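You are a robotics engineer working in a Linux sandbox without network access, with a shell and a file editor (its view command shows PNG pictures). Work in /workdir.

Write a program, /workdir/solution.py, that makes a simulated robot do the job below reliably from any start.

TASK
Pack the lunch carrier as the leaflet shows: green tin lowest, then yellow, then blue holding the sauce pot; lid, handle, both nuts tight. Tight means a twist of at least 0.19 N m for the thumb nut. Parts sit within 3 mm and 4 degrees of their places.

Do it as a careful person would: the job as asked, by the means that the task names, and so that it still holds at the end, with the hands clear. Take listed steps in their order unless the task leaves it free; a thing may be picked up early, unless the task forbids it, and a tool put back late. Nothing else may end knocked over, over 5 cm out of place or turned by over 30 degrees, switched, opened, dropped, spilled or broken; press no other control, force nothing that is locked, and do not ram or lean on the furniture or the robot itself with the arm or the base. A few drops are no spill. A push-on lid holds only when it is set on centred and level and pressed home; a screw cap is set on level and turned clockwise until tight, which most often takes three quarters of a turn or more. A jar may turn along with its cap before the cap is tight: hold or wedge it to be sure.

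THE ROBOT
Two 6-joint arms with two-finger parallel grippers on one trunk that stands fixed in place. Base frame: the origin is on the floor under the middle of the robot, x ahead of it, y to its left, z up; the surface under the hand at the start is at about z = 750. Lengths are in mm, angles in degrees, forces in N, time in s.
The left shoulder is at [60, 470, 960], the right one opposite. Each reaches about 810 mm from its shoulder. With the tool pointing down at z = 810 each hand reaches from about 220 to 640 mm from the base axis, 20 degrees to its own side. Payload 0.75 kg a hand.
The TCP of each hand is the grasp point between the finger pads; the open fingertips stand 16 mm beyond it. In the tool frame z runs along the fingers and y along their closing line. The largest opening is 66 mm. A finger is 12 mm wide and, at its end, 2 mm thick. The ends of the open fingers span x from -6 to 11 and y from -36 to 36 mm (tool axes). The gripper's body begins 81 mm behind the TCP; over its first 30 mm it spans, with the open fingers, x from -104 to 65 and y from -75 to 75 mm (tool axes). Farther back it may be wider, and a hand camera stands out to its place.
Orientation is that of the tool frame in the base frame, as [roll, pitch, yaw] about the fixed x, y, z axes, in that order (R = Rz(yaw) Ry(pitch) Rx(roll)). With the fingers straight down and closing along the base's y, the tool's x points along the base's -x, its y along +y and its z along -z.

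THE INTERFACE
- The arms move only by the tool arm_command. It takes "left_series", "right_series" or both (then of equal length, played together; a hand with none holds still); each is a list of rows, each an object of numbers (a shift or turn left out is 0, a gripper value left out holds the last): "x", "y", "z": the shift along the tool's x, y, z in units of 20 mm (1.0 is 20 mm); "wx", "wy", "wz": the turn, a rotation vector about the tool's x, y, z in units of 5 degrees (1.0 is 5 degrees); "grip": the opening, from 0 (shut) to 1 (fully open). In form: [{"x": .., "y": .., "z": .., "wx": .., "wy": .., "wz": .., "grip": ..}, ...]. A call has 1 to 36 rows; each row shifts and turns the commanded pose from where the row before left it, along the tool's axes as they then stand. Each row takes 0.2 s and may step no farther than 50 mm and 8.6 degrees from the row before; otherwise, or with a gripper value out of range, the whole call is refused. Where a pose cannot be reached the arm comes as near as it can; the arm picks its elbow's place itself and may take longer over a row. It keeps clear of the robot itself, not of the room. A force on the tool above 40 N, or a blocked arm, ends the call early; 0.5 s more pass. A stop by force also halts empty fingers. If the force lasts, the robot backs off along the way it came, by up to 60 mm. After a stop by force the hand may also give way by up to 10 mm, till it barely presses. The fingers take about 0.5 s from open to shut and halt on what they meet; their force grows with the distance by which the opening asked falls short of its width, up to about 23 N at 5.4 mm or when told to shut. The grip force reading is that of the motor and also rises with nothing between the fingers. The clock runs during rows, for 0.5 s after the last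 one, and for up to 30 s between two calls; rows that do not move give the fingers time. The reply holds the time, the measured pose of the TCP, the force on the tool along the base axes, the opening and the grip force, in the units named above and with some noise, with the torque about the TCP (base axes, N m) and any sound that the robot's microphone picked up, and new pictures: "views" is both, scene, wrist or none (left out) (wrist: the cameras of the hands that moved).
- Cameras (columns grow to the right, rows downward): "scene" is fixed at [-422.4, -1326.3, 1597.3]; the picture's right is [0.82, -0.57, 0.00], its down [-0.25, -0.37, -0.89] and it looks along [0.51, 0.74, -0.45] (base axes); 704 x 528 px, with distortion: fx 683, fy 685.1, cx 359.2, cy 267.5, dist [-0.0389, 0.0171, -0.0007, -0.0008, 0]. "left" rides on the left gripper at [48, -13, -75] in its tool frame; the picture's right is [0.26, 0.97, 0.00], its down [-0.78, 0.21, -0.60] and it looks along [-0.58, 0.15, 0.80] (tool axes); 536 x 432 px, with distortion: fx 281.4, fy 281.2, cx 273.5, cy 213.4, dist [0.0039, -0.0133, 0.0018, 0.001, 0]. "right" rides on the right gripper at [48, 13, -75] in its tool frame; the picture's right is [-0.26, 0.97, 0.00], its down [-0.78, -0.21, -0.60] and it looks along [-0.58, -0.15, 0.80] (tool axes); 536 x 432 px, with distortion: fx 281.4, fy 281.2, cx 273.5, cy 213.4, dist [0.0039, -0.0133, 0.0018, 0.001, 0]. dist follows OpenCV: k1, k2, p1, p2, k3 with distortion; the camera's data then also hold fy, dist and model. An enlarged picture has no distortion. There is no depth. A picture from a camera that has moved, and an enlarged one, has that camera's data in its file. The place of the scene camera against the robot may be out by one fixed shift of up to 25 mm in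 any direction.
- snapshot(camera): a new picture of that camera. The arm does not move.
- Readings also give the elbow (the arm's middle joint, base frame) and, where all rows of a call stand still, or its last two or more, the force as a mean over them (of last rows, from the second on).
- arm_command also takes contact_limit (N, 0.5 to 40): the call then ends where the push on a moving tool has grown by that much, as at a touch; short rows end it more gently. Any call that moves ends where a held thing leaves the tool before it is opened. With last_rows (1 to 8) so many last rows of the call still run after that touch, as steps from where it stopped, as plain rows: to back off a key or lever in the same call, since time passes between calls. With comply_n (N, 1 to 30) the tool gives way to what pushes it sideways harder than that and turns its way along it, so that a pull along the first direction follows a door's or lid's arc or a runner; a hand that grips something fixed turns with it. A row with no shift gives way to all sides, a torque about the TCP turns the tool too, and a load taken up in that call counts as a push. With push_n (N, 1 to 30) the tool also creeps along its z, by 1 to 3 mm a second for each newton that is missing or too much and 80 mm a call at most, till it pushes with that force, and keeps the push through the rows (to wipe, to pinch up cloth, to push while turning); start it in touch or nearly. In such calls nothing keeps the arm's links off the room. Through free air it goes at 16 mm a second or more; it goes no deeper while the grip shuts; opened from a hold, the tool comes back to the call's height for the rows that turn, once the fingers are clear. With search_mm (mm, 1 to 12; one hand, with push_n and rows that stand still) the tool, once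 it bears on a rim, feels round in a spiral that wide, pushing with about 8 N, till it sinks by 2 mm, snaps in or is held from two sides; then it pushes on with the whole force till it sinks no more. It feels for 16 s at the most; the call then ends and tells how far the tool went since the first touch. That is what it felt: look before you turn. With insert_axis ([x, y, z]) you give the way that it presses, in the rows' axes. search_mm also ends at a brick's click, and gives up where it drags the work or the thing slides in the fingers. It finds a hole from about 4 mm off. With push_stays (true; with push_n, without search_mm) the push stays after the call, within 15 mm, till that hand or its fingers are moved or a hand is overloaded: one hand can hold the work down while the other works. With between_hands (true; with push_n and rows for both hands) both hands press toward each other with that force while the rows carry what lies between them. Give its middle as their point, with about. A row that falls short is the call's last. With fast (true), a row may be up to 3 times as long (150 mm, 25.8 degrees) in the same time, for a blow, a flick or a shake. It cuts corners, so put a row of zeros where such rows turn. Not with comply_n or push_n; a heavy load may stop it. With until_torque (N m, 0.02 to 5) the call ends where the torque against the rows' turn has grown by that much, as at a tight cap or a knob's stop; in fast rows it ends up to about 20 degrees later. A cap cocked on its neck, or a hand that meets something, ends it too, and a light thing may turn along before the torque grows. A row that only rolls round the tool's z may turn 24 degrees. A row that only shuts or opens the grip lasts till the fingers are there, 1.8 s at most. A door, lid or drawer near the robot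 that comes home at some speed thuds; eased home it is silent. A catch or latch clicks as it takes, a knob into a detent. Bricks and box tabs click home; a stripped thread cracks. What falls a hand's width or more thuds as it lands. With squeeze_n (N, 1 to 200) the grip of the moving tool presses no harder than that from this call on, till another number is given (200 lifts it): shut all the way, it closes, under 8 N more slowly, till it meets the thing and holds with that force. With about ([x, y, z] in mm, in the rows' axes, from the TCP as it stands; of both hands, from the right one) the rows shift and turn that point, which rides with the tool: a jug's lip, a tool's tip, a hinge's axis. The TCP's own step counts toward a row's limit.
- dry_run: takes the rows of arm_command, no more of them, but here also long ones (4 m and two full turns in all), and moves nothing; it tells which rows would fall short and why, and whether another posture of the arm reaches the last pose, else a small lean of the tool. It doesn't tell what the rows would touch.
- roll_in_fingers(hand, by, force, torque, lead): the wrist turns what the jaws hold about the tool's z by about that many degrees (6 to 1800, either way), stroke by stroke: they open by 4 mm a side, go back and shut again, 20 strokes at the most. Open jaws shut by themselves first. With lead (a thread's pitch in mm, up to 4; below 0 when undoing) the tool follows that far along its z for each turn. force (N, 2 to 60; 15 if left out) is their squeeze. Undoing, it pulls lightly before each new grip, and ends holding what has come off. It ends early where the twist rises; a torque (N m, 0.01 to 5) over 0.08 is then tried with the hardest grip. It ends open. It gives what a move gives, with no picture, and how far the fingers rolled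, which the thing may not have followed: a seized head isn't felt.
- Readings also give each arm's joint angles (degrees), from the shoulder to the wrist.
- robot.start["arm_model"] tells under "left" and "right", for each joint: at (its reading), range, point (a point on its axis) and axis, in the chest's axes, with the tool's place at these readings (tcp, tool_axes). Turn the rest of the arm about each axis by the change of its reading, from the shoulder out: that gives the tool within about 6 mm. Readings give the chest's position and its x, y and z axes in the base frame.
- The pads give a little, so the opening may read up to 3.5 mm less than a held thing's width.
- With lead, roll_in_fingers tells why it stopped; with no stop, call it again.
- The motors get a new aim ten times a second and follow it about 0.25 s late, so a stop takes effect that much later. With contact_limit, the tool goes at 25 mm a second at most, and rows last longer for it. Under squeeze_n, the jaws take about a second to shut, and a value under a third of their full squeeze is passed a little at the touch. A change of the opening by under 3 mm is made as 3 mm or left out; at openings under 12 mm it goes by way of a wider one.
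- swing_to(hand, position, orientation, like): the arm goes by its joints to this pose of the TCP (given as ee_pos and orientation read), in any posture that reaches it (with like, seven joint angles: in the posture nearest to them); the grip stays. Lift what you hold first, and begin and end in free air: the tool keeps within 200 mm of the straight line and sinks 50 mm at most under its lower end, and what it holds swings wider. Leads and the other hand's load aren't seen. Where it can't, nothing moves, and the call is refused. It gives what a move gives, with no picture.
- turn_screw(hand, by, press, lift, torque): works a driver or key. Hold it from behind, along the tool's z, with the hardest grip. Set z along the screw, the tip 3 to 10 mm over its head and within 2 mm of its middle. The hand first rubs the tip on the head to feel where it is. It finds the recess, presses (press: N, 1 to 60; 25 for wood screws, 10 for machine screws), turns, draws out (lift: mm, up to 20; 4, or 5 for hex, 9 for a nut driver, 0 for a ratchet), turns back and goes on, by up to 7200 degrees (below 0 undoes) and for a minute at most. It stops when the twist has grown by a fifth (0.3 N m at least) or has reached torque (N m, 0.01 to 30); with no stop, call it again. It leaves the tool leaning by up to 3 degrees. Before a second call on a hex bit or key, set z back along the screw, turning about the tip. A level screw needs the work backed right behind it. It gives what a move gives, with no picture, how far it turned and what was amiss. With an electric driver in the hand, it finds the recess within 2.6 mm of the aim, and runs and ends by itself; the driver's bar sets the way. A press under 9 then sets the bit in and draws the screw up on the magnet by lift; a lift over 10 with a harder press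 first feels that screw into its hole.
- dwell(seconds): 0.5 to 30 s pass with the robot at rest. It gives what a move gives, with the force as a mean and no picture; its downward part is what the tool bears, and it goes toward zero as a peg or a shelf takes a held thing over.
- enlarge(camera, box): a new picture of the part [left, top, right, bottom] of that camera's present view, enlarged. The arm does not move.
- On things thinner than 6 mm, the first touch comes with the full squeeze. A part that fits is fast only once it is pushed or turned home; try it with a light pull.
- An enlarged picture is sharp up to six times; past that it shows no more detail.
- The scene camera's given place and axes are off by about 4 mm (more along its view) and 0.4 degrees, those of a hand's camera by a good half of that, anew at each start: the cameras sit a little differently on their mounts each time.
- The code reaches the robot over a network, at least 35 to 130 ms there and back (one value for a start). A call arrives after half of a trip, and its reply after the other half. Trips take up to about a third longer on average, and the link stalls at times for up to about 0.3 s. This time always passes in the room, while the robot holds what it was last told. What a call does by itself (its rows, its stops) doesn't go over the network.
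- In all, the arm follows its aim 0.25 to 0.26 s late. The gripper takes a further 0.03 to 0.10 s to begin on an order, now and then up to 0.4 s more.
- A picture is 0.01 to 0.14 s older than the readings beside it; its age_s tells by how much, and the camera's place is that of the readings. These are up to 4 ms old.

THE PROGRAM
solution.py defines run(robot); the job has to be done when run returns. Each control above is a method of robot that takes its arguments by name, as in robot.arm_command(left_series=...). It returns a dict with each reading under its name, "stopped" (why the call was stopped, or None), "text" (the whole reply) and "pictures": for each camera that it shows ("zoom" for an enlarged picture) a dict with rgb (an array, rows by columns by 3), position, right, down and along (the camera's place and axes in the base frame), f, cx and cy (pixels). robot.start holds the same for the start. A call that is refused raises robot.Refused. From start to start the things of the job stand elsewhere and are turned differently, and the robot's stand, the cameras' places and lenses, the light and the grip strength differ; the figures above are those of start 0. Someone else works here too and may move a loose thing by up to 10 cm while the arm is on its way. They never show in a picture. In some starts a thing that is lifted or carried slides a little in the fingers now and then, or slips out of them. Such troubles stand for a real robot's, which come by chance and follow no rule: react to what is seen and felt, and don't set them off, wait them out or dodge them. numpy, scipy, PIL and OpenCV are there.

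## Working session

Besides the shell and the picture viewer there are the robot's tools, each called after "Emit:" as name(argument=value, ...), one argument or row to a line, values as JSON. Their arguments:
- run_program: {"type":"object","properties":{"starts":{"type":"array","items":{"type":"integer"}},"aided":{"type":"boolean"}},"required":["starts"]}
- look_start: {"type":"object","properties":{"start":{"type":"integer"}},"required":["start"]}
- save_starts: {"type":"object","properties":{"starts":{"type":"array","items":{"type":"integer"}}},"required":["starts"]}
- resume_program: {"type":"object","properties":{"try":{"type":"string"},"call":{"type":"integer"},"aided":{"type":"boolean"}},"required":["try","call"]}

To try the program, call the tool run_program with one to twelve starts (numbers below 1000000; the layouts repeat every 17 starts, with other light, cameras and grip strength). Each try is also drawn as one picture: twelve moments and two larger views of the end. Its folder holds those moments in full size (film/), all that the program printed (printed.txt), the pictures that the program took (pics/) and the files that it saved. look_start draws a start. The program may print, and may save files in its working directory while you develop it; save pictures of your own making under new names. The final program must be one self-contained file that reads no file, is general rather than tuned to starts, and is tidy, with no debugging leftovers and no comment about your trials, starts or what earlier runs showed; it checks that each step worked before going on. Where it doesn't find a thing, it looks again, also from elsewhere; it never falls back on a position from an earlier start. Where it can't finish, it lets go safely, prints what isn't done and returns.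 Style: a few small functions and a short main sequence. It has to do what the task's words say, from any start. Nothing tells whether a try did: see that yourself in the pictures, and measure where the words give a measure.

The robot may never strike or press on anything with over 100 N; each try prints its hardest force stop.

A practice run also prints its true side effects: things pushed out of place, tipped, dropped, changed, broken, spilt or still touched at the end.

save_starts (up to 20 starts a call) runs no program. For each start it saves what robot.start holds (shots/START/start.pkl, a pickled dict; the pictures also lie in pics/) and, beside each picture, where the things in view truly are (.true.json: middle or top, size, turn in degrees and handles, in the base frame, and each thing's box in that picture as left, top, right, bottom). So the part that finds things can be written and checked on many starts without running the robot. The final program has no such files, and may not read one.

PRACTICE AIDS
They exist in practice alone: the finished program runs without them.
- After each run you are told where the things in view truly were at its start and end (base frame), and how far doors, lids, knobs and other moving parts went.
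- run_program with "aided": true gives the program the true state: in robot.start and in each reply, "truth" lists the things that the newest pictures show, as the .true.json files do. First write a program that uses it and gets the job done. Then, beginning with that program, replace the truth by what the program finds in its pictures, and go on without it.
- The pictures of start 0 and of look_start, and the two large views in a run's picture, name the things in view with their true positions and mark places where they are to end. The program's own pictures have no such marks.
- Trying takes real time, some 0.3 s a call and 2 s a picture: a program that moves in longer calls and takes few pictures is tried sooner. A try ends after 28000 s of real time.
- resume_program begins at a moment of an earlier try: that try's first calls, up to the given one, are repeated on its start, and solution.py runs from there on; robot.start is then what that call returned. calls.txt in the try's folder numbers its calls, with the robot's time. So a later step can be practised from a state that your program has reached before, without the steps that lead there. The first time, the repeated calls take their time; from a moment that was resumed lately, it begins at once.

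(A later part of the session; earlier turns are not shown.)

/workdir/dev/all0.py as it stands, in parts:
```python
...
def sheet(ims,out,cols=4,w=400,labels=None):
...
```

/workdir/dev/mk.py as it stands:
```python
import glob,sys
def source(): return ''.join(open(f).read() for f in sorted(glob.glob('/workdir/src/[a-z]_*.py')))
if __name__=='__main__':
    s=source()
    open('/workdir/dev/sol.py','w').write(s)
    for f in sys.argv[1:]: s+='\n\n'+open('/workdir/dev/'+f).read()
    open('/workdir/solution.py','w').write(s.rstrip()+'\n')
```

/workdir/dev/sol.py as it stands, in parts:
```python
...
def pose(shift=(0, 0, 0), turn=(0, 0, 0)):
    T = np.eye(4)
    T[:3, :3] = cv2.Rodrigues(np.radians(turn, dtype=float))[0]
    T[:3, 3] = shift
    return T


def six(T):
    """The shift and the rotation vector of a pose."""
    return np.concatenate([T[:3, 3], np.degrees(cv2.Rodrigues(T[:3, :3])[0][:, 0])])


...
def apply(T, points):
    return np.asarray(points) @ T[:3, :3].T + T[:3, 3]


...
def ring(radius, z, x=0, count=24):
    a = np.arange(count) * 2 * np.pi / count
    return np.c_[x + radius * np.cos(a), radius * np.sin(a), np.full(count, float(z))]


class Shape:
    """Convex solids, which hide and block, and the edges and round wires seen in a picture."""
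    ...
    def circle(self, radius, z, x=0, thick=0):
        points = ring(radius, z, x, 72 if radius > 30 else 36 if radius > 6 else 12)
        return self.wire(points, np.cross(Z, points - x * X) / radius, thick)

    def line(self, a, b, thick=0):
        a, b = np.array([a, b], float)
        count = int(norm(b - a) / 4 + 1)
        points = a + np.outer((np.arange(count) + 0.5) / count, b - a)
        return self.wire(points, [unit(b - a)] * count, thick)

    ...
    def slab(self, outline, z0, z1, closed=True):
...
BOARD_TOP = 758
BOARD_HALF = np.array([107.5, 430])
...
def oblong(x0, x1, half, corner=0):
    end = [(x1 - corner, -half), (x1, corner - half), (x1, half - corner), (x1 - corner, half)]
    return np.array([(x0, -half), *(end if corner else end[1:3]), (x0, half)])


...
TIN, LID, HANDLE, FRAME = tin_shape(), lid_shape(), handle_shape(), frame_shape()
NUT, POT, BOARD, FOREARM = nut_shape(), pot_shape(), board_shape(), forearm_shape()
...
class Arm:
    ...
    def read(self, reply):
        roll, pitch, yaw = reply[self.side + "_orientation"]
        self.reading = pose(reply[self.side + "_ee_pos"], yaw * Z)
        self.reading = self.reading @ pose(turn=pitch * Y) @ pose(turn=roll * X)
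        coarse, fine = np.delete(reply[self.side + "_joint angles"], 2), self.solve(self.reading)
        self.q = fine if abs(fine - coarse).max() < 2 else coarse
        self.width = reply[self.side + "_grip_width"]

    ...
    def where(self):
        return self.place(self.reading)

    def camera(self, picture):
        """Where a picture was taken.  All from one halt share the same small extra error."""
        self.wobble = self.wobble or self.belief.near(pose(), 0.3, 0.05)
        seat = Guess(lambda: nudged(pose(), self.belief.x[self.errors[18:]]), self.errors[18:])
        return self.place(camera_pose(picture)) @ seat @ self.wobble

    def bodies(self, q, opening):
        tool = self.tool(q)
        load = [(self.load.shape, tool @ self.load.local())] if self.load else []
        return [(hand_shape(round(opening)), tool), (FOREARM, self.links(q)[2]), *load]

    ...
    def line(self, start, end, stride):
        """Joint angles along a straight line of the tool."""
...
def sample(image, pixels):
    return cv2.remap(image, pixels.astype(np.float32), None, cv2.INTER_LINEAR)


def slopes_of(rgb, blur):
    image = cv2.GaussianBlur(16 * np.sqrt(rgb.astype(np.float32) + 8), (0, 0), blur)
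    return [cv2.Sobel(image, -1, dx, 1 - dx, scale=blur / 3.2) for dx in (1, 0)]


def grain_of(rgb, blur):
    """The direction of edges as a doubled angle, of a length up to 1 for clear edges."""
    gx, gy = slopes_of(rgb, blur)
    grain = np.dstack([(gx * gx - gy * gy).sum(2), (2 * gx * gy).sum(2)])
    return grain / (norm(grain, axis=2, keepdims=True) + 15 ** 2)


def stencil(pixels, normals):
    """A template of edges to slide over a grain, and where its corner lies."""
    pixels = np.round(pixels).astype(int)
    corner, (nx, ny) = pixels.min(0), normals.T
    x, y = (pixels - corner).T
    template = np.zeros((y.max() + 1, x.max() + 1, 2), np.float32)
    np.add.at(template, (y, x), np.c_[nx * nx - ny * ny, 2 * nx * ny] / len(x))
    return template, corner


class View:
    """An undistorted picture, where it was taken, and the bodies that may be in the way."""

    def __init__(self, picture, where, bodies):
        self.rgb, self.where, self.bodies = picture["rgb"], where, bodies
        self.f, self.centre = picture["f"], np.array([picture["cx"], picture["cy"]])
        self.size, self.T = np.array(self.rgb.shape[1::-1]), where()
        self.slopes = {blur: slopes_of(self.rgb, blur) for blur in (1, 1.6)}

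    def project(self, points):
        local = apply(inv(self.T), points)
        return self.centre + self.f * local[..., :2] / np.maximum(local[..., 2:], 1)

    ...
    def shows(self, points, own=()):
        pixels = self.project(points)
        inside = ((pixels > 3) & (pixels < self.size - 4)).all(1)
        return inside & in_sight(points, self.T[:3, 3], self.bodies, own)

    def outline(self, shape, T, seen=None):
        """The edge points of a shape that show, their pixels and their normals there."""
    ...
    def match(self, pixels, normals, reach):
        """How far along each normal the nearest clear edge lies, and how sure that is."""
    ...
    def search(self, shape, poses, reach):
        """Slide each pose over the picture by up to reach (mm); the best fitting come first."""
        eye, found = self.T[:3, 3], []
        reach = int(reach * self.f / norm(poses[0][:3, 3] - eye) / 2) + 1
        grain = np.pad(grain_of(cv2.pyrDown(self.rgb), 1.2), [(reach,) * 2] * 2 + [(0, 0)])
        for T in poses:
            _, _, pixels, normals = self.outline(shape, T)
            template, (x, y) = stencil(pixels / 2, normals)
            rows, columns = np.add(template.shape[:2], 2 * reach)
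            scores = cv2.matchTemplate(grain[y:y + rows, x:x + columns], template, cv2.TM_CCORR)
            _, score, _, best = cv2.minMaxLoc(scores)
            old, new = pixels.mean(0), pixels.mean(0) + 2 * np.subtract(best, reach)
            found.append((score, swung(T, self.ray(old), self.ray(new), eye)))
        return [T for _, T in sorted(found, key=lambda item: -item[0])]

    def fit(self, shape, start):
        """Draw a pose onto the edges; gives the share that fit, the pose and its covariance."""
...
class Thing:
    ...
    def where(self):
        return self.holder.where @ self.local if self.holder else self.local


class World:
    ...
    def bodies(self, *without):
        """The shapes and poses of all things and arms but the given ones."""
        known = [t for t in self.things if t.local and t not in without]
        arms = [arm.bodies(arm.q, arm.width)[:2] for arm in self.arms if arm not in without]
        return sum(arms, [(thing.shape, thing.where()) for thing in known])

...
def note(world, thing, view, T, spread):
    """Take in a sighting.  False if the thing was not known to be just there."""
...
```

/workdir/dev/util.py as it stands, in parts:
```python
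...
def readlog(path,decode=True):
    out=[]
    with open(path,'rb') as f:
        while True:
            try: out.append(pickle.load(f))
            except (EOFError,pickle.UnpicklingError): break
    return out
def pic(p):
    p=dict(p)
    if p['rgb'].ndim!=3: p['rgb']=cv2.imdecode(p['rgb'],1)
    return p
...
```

View /workdir/tmp/m.png

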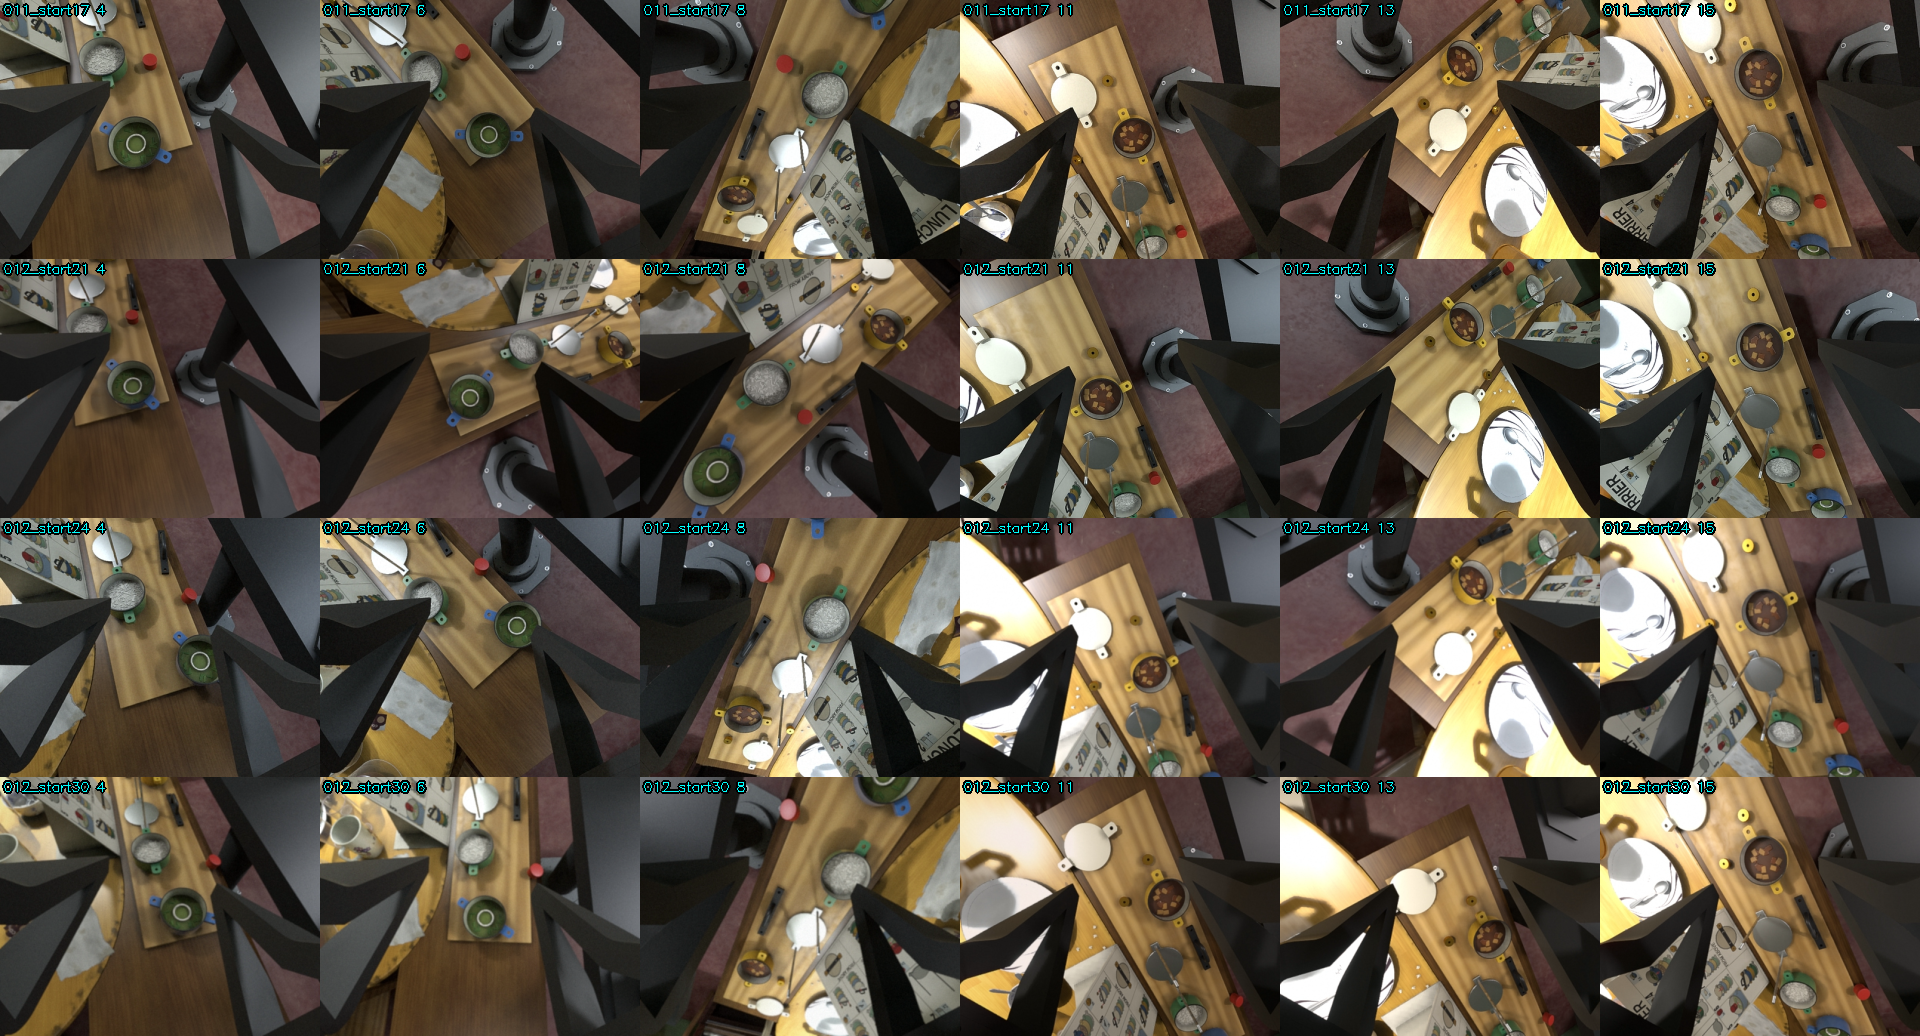

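```bash
cd /workdir/src && cat > h_finding.py <<'E'
# ------------------------------------------------------------------------------- finding

MAP_CORNER, MAP_SIZE, MAP_STEP = np.array([130, -680]), (680, 320), 2
SEEN_FROM_ABOVE = {
    TIN: Shape().circle(51, 42), LID: Shape().circle(52, 8), FRAME: Shape().circle(56, 5),
    HANDLE: Shape().slab(oblong(-79, 79, 10), 4, 8),
    POT: Shape().circle(18, 21), NUT: Shape().circle(13, 10),
}


def top_view(view, height):
    """The picture as a map of the plane at that height over the board; blank where not seen."""
    y, x = np.indices(MAP_SIZE) * MAP_STEP + MAP_CORNER[::-1, None, None]
    view.T = view.where()
    pixels = view.project(np.dstack([x, y, np.full(MAP_SIZE, BOARD_TOP + height)]))
    inside = ((pixels > 0) & (pixels < view.size - 1)).all(2, keepdims=True)
    return np.where(inside, sample(view.rgb, pixels), np.nan)


def slide(image, points, values):
    """The mean agreement of a map with values at points, for each place of their origin."""
    template, corner = stencil(points / MAP_STEP, values)
    edges = [(-c, c + n - 1) for c, n in zip(corner[::-1], template.shape)]
    image = np.pad(np.nan_to_num(image).astype(np.float32), [*edges, (0, 0)])
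    return cv2.matchTemplate(image, template, cv2.TM_CCORR)


def find_board(views):
    """The board is the oblong that is lighter than the table all round."""
    rises = 0
    for view in views:
        rise = np.dstack(slopes_of(top_view(view, 0)[..., 0], 1.5))
        rises = rises + np.nan_to_num(rise / (norm(rise, axis=2, keepdims=True) + 15))
    fits = []
    for yaw in np.arange(-12, 12.1, 0.75):
        turn = pose(turn=yaw * Z)
        points, inward = apply(turn, BOARD.skin), apply(turn, np.cross(Z, BOARD.wires[:, 3:6]))
        _, score, _, place = cv2.minMaxLoc(slide(rises, points[:, :2], inward[:, :2]))
        fits.append((score, yaw, place))
    _, yaw, place = max(fits)
    return pose((*(MAP_CORNER + np.multiply(place, MAP_STEP)), BOARD_TOP), yaw * Z)


def hunches(view, shape):
    """Places in a picture that look like the shape from above, with their scores."""
    wires = SEEN_FROM_ABOVE[shape].wires
    grain, scores = grain_of(top_view(view, wires[0, 2]), 1.2), 0
    for yaw in range(0, 180, 4 if shape is HANDLE else 180):
        points, along = (apply(pose(turn=yaw * Z), wires[:, i:i + 3])[:, :2] for i in (0, 3))
        scores = np.maximum(scores, slide(grain, points, -doubled(along)))
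    peaks = np.argwhere((scores == cv2.dilate(scores, np.ones((21, 21)))) & (scores > 0.25))
    return [(scores[y, x], shape, np.r_[MAP_CORNER + MAP_STEP * np.array([x, y]), BOARD_TOP])
            for y, x in peaks]


E
python - <<'E'
s=open('/workdir/src/e_vision.py').read()
a=s.index('def stencil');b=s.index('class View')
s=s[:a]+'''def doubled(directions):
    x, y = directions.T
    return np.c_[x * x - y * y, 2 * x * y]


def stencil(pixels, values):
    """A template to slide over an image of two channels, and where its corner lies."""
    pixels = np.round(pixels).astype(int)
    x, y = (pixels - pixels.min(0)).T
    template = np.zeros((y.max() + 1, x.max() + 1, 2), np.float32)
    np.add.at(template, (y, x), values / len(x))
    return template, pixels.min(0)


'''+s[b:]
s=s.replace("stencil(pixels / 2, normals)","stencil(pixels / 2, doubled(normals))")
open('/workdir/src/e_vision.py','w').write(s)
E
cd /workdir; python dev/mk.py; cat > dev/off.py <<'E'
import os; os.environ['OMP_NUM_THREADS']='1'
import sys,pickle,time,glob; sys.path.insert(0,'/workdir/dev')
from sol import *
import sol
from util import readlog,pic,sheet,scatter,lines
np.set_printoptions(precision=2,suppress=True,linewidth=200)
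SH={'tin':TIN,'lid':LID,'handle':HANDLE,'frame':FRAME,'nut':NUT,'pot':POT};NM={v:k for k,v in SH.items()}
def draw(v,sh,T,k=2,im=None):
    im=cv2.resize(v.rgb,None,fx=k,fy=k,interpolation=cv2.INTER_CUBIC) if im is None else im
    try: _,P,U,N=v.outline(sh,T)
    except Trouble: return im
    d,w=v.match(U,N,2)
    for u,n,dd,ww in zip(U,N,d,w):
        t=np.array([n[1],-n[0]])*1.5;f=lambda p:tuple(int(x) for x in ((p+.5)*k-.5)*16)
        cv2.line(im,f(u-t),f(u+t),(0,255,255) if ww>0 and abs(dd)<1 else (255,0,255),1,cv2.LINE_AA,4)
    return im
def truths(L):
    out={}
    for n,name,kw,r in L:
        for t in r.get('truth') or []:
            if any(t['name'].endswith(k) for k in ('food tin','carrier lid','handle','frame','nut','sauce pot','board')): out[(t['name'],round(t['centre'][1]/25) if 'nut' in t['name'] else 0)]=t
    return list(out.values())
E
cat > tmp/t2.py <<'E'
import sys; sys.path.insert(0,'/workdir/dev')
from off import *
S={k:[[],[]] for k in SH};ims=[]
for f in sorted(glob.glob('runs/01[12]_*/log.pkl')):
    L=readlog(f);TT=truths(L);st=L[0][3];st['pictures']={k:pic(v) for k,v in st['pictures'].items()}
    w=World(type('R',(),{'start':st}));views=[]
    th={}
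    for t in TT:
        if t['name'].split()[-1] in('tin','lid'): th[t['name']]=(Thing(t['name'],SH[t['name'].split()[-1]]),pose([*t['centre'][:2],758],t['yaw']*Z))
    for n,name,kw,r in L[1:]:
        if name!='enlarge':
            for a in w.arms: a.read(r);a.wobble=None
            continue
        a=w.arms[kw['camera']=='right'];p=pic(r['pictures']['zoom']);v=View(p,a.camera(p),w.bodies());views.append(v)
        for t,T in th.values():
            v.T=v.where()
            if v.shows(apply(T,t.shape.skin)).mean()<.8 or norm(v.T[:3,3]-T[:3,3])>520: continue
            s,T,C=v.fit(t.shape,v.search(t.shape,[T],45)[0])
            if s>.5: note(w,t,v,T,C)
    B=find_board(views[::3]);tb=[t for t in TT if 'board' in t['name']][0]
    print(f[5:17],six(B)[[0,1,5]]-[*tb['centre'][:2],tb['yaw']+90],six(find_board(views))[[0,1,5]]-[*tb['centre'][:2],tb['yaw']+90])
    for v in views:
        for k,sh in SH.items():
            H=[h for h in hunches(v,sh) if (abs(apply(inv(B),h[2])[:2])<BOARD_HALF+45).all()]
            mine=[t for t in TT if t['name'].endswith(k)]
            for t in mine:
                T=pose([*t['centre'][:2],758],t['yaw']*Z)
                if v.shows(apply(T,sh.skin)).mean()>.8 and norm(v.T[:3,3]-T[:3,3])<560:
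                    S[k][0].append((round(float(max([h[0] for h in H if norm(h[2][:2]-t['centre'][:2])<22]+[0])),2),t['tilt']))
            S[k][1]+=[h[0] for h in H if norm(v.T[:3,3]-h[2])<560 and v.shows(h[2][None]).all() and all(norm(h[2][:2]-t['centre'][:2])>t['size'][0]/2+8 for t in TT if 'board' not in t['name'])]
for k,(a,b) in S.items(): print(k,len(a),sorted(a)[:16],'\n   false',len(b),np.sort(b)[::-1][:20])
E
time python tmp/t2.py
```

```text
011_start17/ [ 13.  -13.   -1.5] [ 11.  -11.   -1.5]
012_start18/ [-5.    4.    0.25] [ -5.   -68.     0.25]
012_start20/ [ 1. -4.  0.] [ 1. -2.  0.]
012_start21/ [ 14. -58.  -3.] [0.   4.   0.75]
012_start22/ [ 3.   -2.    0.75] [ 3.   -2.    0.75]
012_start23/ [  4. -30.   0.] [  2.   -10.    -0.75]
012_start24/ [11.  -3.  -1.5] [5.   1.   0.75]
012_start27/ [ 10.  -99.   -0.5] [ 10.  -99.   -0.5]
012_start29/ [-1. -2.  0.] [-1. -2.  0.]
012_start30/ [-3.  2.  0.] [-3.  2.  0.]
012_start31/ [ -5.   -20.     0.25] [ -5.   -16.     0.25]
012_start32/ [1. 0. 0.] [  1. -68.   0.]
tin 80 [(0.0, 0), (0.0, 0), (0.0, 0), (0.0, 0), (0.0, 0), (0.49, 0), (0.51, 0), (0.52, 0), (0.63, 0), (0.65, 0), (0.66, 0), (0.67, 0), (0.68, 0), (0.69, 0), (0.7, 0), (0.71, 0)] 
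   false 246 [0.5  0.45 0.45 0.44 0.43 0.42 0.4  0.4  0.4  0.39 0.39 0.39 0.37 0.37 0.37 0.37 0.36 0.36 0.36 0.36]
lid 24 [(0.0, 9), (0.0, 9), (0.6, 0), (0.6, 0), (0.62, 0), (0.65, 0), (0.65, 0), (0.74, 0), (0.76, 0), (0.82, 0), (0.84, 0), (0.84, 0), (0.85, 0), (0.86, 0), (0.87, 0), (0.87, 0)] 
   false 139 [0.46 0.46 0.41 0.4  0.37 0.37 0.36 0.35 0.35 0.35 0.35 0.34 0.34 0.33 0.33 0.33 0.33 0.33 0.33 0.32]
handle 30 [(0.0, 0), (0.58, 0), (0.63, 0), (0.64, 0), (0.64, 0), (0.66, 0), (0.7, 0), (0.7, 0), (0.71, 0), (0.73, 0), (0.73, 0), (0.74, 0), (0.74, 0), (0.75, 0), (0.75, 0), (0.75, 0)] 
   false 883 [0.79 0.78 0.78 0.78 0.76 0.76 0.76 0.76 0.76 0.75 0.75 0.75 0.75 0.75 0.75 0.75 0.75 0.75 0.75 0.75]
frame 32 [(0.0, 0), (0.47, 0), (0.63, 0), (0.64, 0), (0.64, 0), (0.65, 0), (0.65, 0), (0.65, 0), (0.65, 0), (0.66, 0), (0.67, 0), (0.67, 0), (0.68, 0), (0.68, 0), (0.69, 0), (0.69, 0)] 
   false 103 [0.5  0.38 0.38 0.35 0.35 0.35 0.34 0.34 0.34 0.33 0.33 0.33 0.33 0.32 0.32 0.32 0.31 0.31 0.31 0.31]
nut 64 [(0.0, 0), (0.0, 0), (0.0, 52), (0.0, 52), (0.0, 52), (0.26, 0), (0.26, 0), (0.26, 0), (0.29, 0), (0.35, 39), (0.42, 52), (0.49, 52), (0.5, 34), (0.52, 38), (0.52, 52), (0.53, 38)] 
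   false 1049 [0.9  0.87 0.84 0.84 0.83 0.82 0.8  0.73 0.72 0.7  0.7  0.7  0.7  0.69 0.68 0.68 0.68 0.67 0.66 0.65]
pot 38 [(0.0, 0), (0.26, 26), (0.28, 0), (0.45, 24), (0.57, 20), (0.59, 0), (0.62, 24), (0.69, 0), (0.7, 0), (0.7, 20), (0.73, 0), (0.74, 0), (0.74, 0), (0.76, 0), (0.76, 0), (0.76, 26)] 
   false 809 [0.82 0.69 0.69 0.68 0.68 0.66 0.64 0.63 0.62 0.62 0.61 0.61 0.6  0.59 0.59 0.56 0.56 0.55 0.55 0.55]
real	1m57.480s
user	1m54.363s
sys	0m3.627s
```

```bash
cd /workdir; python - <<'E'
s=open('src/h_finding.py').read()
s=s.replace('''    """The board is the oblong that is lighter than the table all round."""
    rises = 0
    for view in views:
        rise = np.dstack(slopes_of(top_view(view, 0)[..., 0], 1.5))
        rises = rises + np.nan_to_num(rise / (norm(rise, axis=2, keepdims=True) + 15))
''','''    """The board is the oblong that is yellower than the table all round."""
    yellow = [np.maximum(top_view(view, 0) @ (0, 1, -0.8), 0) for view in views]
    rises = np.array([np.dstack(slopes_of(image, 3)) for image in yellow])
    rises /= norm(rises, axis=3, keepdims=True) + 30
    rises = np.nansum(rises, 0) / (np.isfinite(rises).sum(0) + 0.5)
''')
a=s.index('def hunches')
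s=s[:a]+'''def tint(rgb):
    """Hue as the angle of a complex number, and strength of colour as its length."""
    return rgb @ np.exp(2j * np.pi / 3 * np.arange(3)) / (rgb.max(-1) + 20)


def hunches(view, shape):
    """Places in a picture that look like the shape from above, with their scores."""
    outline, hue = SEEN_FROM_ABOVE[shape]
    image = top_view(view, outline.skin[0, 2])
    grain, scores = grain_of(image, 1.2), 0
    for yaw in range(0, 180, 5 if shape is HANDLE else 180):
        turn = pose(turn=yaw * Z)[:2, :2].T
        normals = -doubled(outline.wires[:, 3:5] @ turn)
        scores = np.maximum(scores, slide(grain, outline.wires[:, :2] @ turn, normals))
    colour = tint(cv2.GaussianBlur(np.nan_to_num(image), (0, 0), 3))
    if shape is not TIN:
        like = 0.5 - abs(colour) if hue is None else np.real(colour * np.exp(-1j * np.radians(hue)))
        scores = scores * np.clip(0.4 + 2 * like, 0, 1)
    peaks = np.argwhere((scores == cv2.dilate(scores, np.ones((21, 21)))) & (scores > 0.25))
    return [(scores[y, x], shape, np.r_[MAP_CORNER + MAP_STEP * np.array([x, y]), BOARD_TOP])
            for y, x in peaks]


'''
s=s.replace('''    TIN: Shape().circle(51, 42), LID: Shape().circle(52, 8), FRAME: Shape().circle(56, 5),
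    HANDLE: Shape().slab(oblong(-79, 79, 10), 4, 8),
    POT: Shape().circle(18, 21), NUT: Shape().circle(13, 10),
''','''    TIN: (Shape().circle(51, 42), None), LID: (Shape().circle(52, 8), None),
    FRAME: (Shape().circle(56, 5), None), HANDLE: (Shape().slab(oblong(-79, 79, 10), 6, 8), None),
    POT: (Shape().circle(18, 21), -25), NUT: (Shape().circle(13, 10), 50),
''')
open('src/h_finding.py','w').write(s)
s=open('tmp/t2.py').read()
s=s.replace("    for v in views:\n","    B=pose([*tb['centre'][:2],758])\n    for v in views[::2]:\n        b0=v.bodies\n")
s=s.replace("            H=[h for h in hunches(v,sh) if ","            v.bodies=b0+[(SH[t['name'].split()[-1]],pose([*t['centre'][:2],758],t['yaw']*Z)) for t in TT if t['name'].split()[-1] in {'tin','lid','frame','handle'}-{k}]\n            H=[h for h in hunches(v,sh) if v.shows(h[2]+ring(10,8)).all() and ")
open('tmp/t2.py','w').write(s)
E
python dev/mk.py; time python tmp/t2.py
```

```text
011_start17/ [ 7. -9.  0.] [ 7.   -9.   -0.75]
012_start18/ [-5.   -2.    0.25] [ -5. -70.   1.]
012_start20/ [-1. -6.  0.] [ 1. -4.  0.]
012_start21/ [ 12. -58.  -3.] [2.   2.   0.75]
012_start22/ [ 1. -2.  0.] [ 1. -2.  0.]
012_start23/ [  6.   -32.    -0.75] [  0.   -10.    -0.75]
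012_start24/ [ 5. -3.  0.] [ 5. -1.  0.]
012_start27/ [   6. -101.    1.] [  6. -97.   1.]
012_start29/ [  1. -64.   0.] [-1. -2.  0.]
012_start30/ [-3.  2.  0.] [-5.  2.  0.]
012_start31/ [ -5.   -18.     0.25] [ -5.   -18.     0.25]
012_start32/ [ 3. -2.  0.] [-1.   -2.    0.75]
tin 40 [(0.0, 0), (0.0, 0), (0.0, 0), (0.65, 0), (0.68, 0), (0.69, 0), (0.71, 0), (0.72, 0), (0.73, 0), (0.75, 0), (0.75, 0), (0.76, 0), (0.77, 0), (0.78, 0), (0.79, 0), (0.79, 0)] 
   false 114 [0.5  0.45 0.44 0.42 0.4  0.37 0.36 0.35 0.35 0.34 0.34 0.34 0.34 0.34 0.34 0.34 0.33 0.33 0.33 0.33]
lid 10 [(0.0, 9), (0.62, 0), (0.82, 0), (0.84, 0), (0.86, 0), (0.87, 0), (0.89, 0), (0.9, 0), (0.9, 0), (0.9, 0)] 
   false 6 [0.32 0.32 0.27 0.26 0.26 0.25]
handle 15 [(0.62, 0), (0.63, 0), (0.68, 0), (0.71, 0), (0.72, 0), (0.72, 0), (0.76, 0), (0.78, 0), (0.78, 0), (0.8, 0), (0.8, 0), (0.81, 0), (0.81, 0), (0.81, 0), (0.83, 0)] 
   false 275 [0.74 0.74 0.72 0.71 0.71 0.69 0.69 0.68 0.68 0.68 0.68 0.67 0.66 0.65 0.65 0.65 0.63 0.63 0.63 0.63]
frame 17 [(0.47, 0), (0.64, 0), (0.64, 0), (0.65, 0), (0.65, 0), (0.66, 0), (0.67, 0), (0.67, 0), (0.68, 0), (0.68, 0), (0.7, 0), (0.71, 0), (0.71, 0), (0.73, 0), (0.74, 0), (0.75, 0)] 
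   false 5 [0.5  0.37 0.29 0.26 0.25]
nut 26 [(0.0, 0), (0.0, 52), (0.26, 0), (0.35, 39), (0.42, 52), (0.52, 38), (0.57, 0), (0.61, 0), (0.65, 0), (0.67, 0), (0.69, 0), (0.77, 0), (0.77, 0), (0.79, 34), (0.8, 0), (0.8, 0)] 
   false 327 [0.9  0.64 0.63 0.55 0.51 0.48 0.47 0.46 0.46 0.45 0.45 0.45 0.45 0.45 0.45 0.44 0.44 0.44 0.44 0.43]
pot 23 [(0.0, 26), (0.45, 24), (0.57, 20), (0.59, 0), (0.69, 0), (0.73, 0), (0.74, 0), (0.74, 0), (0.74, 24), (0.76, 0), (0.76, 26), (0.77, 20), (0.78, 0), (0.79, 0), (0.8, 0), (0.8, 0)] 
   false 87 [0.6  0.57 0.55 0.53 0.5  0.47 0.45 0.45 0.4  0.37 0.37 0.37 0.36 0.36 0.32 0.32 0.31 0.31 0.31 0.3 ]
real	1m18.782s
user	1m17.215s
sys	0m1.880s
```

```bash
cd /workdir; python - <<'E'
s=open('tmp/t2.py').read()
s=s.replace("sorted(glob.glob('runs/01[12]_*/log.pkl'))","['runs/012_start%d/log.pkl'%i for i in (18,27)]")
s=s[:s.index("    B=pose(")]+'''    for v in views:
        im=np.nan_to_num(top_view(v,0)).astype(np.uint8)
        for sh,c in((HANDLE,(255,0,255)),(NUT,(0,255,255))):
          for s,_,p in hunches(v,sh):
            if s>(.5 if sh is HANDLE else .35) and abs(p[0]-tb['centre'][0])<150 and v.shows(p[None])[0]: cv2.putText(im,'%d'%(s*100),tuple(int(x) for x in (p[:2]-MAP_CORNER)/2),0,.4,c)
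        ims.append(im)
sheet(ims,'tmp/m.png',6,300)
'''
open('tmp/t3.py','w').write(s)
E
python tmp/t3.py
```

```text
012_start18/ [-5.   -2.    0.25] [ -5. -70.   1.]
012_start27/ [   6. -101.    1.] [  6. -97.   1.]
```

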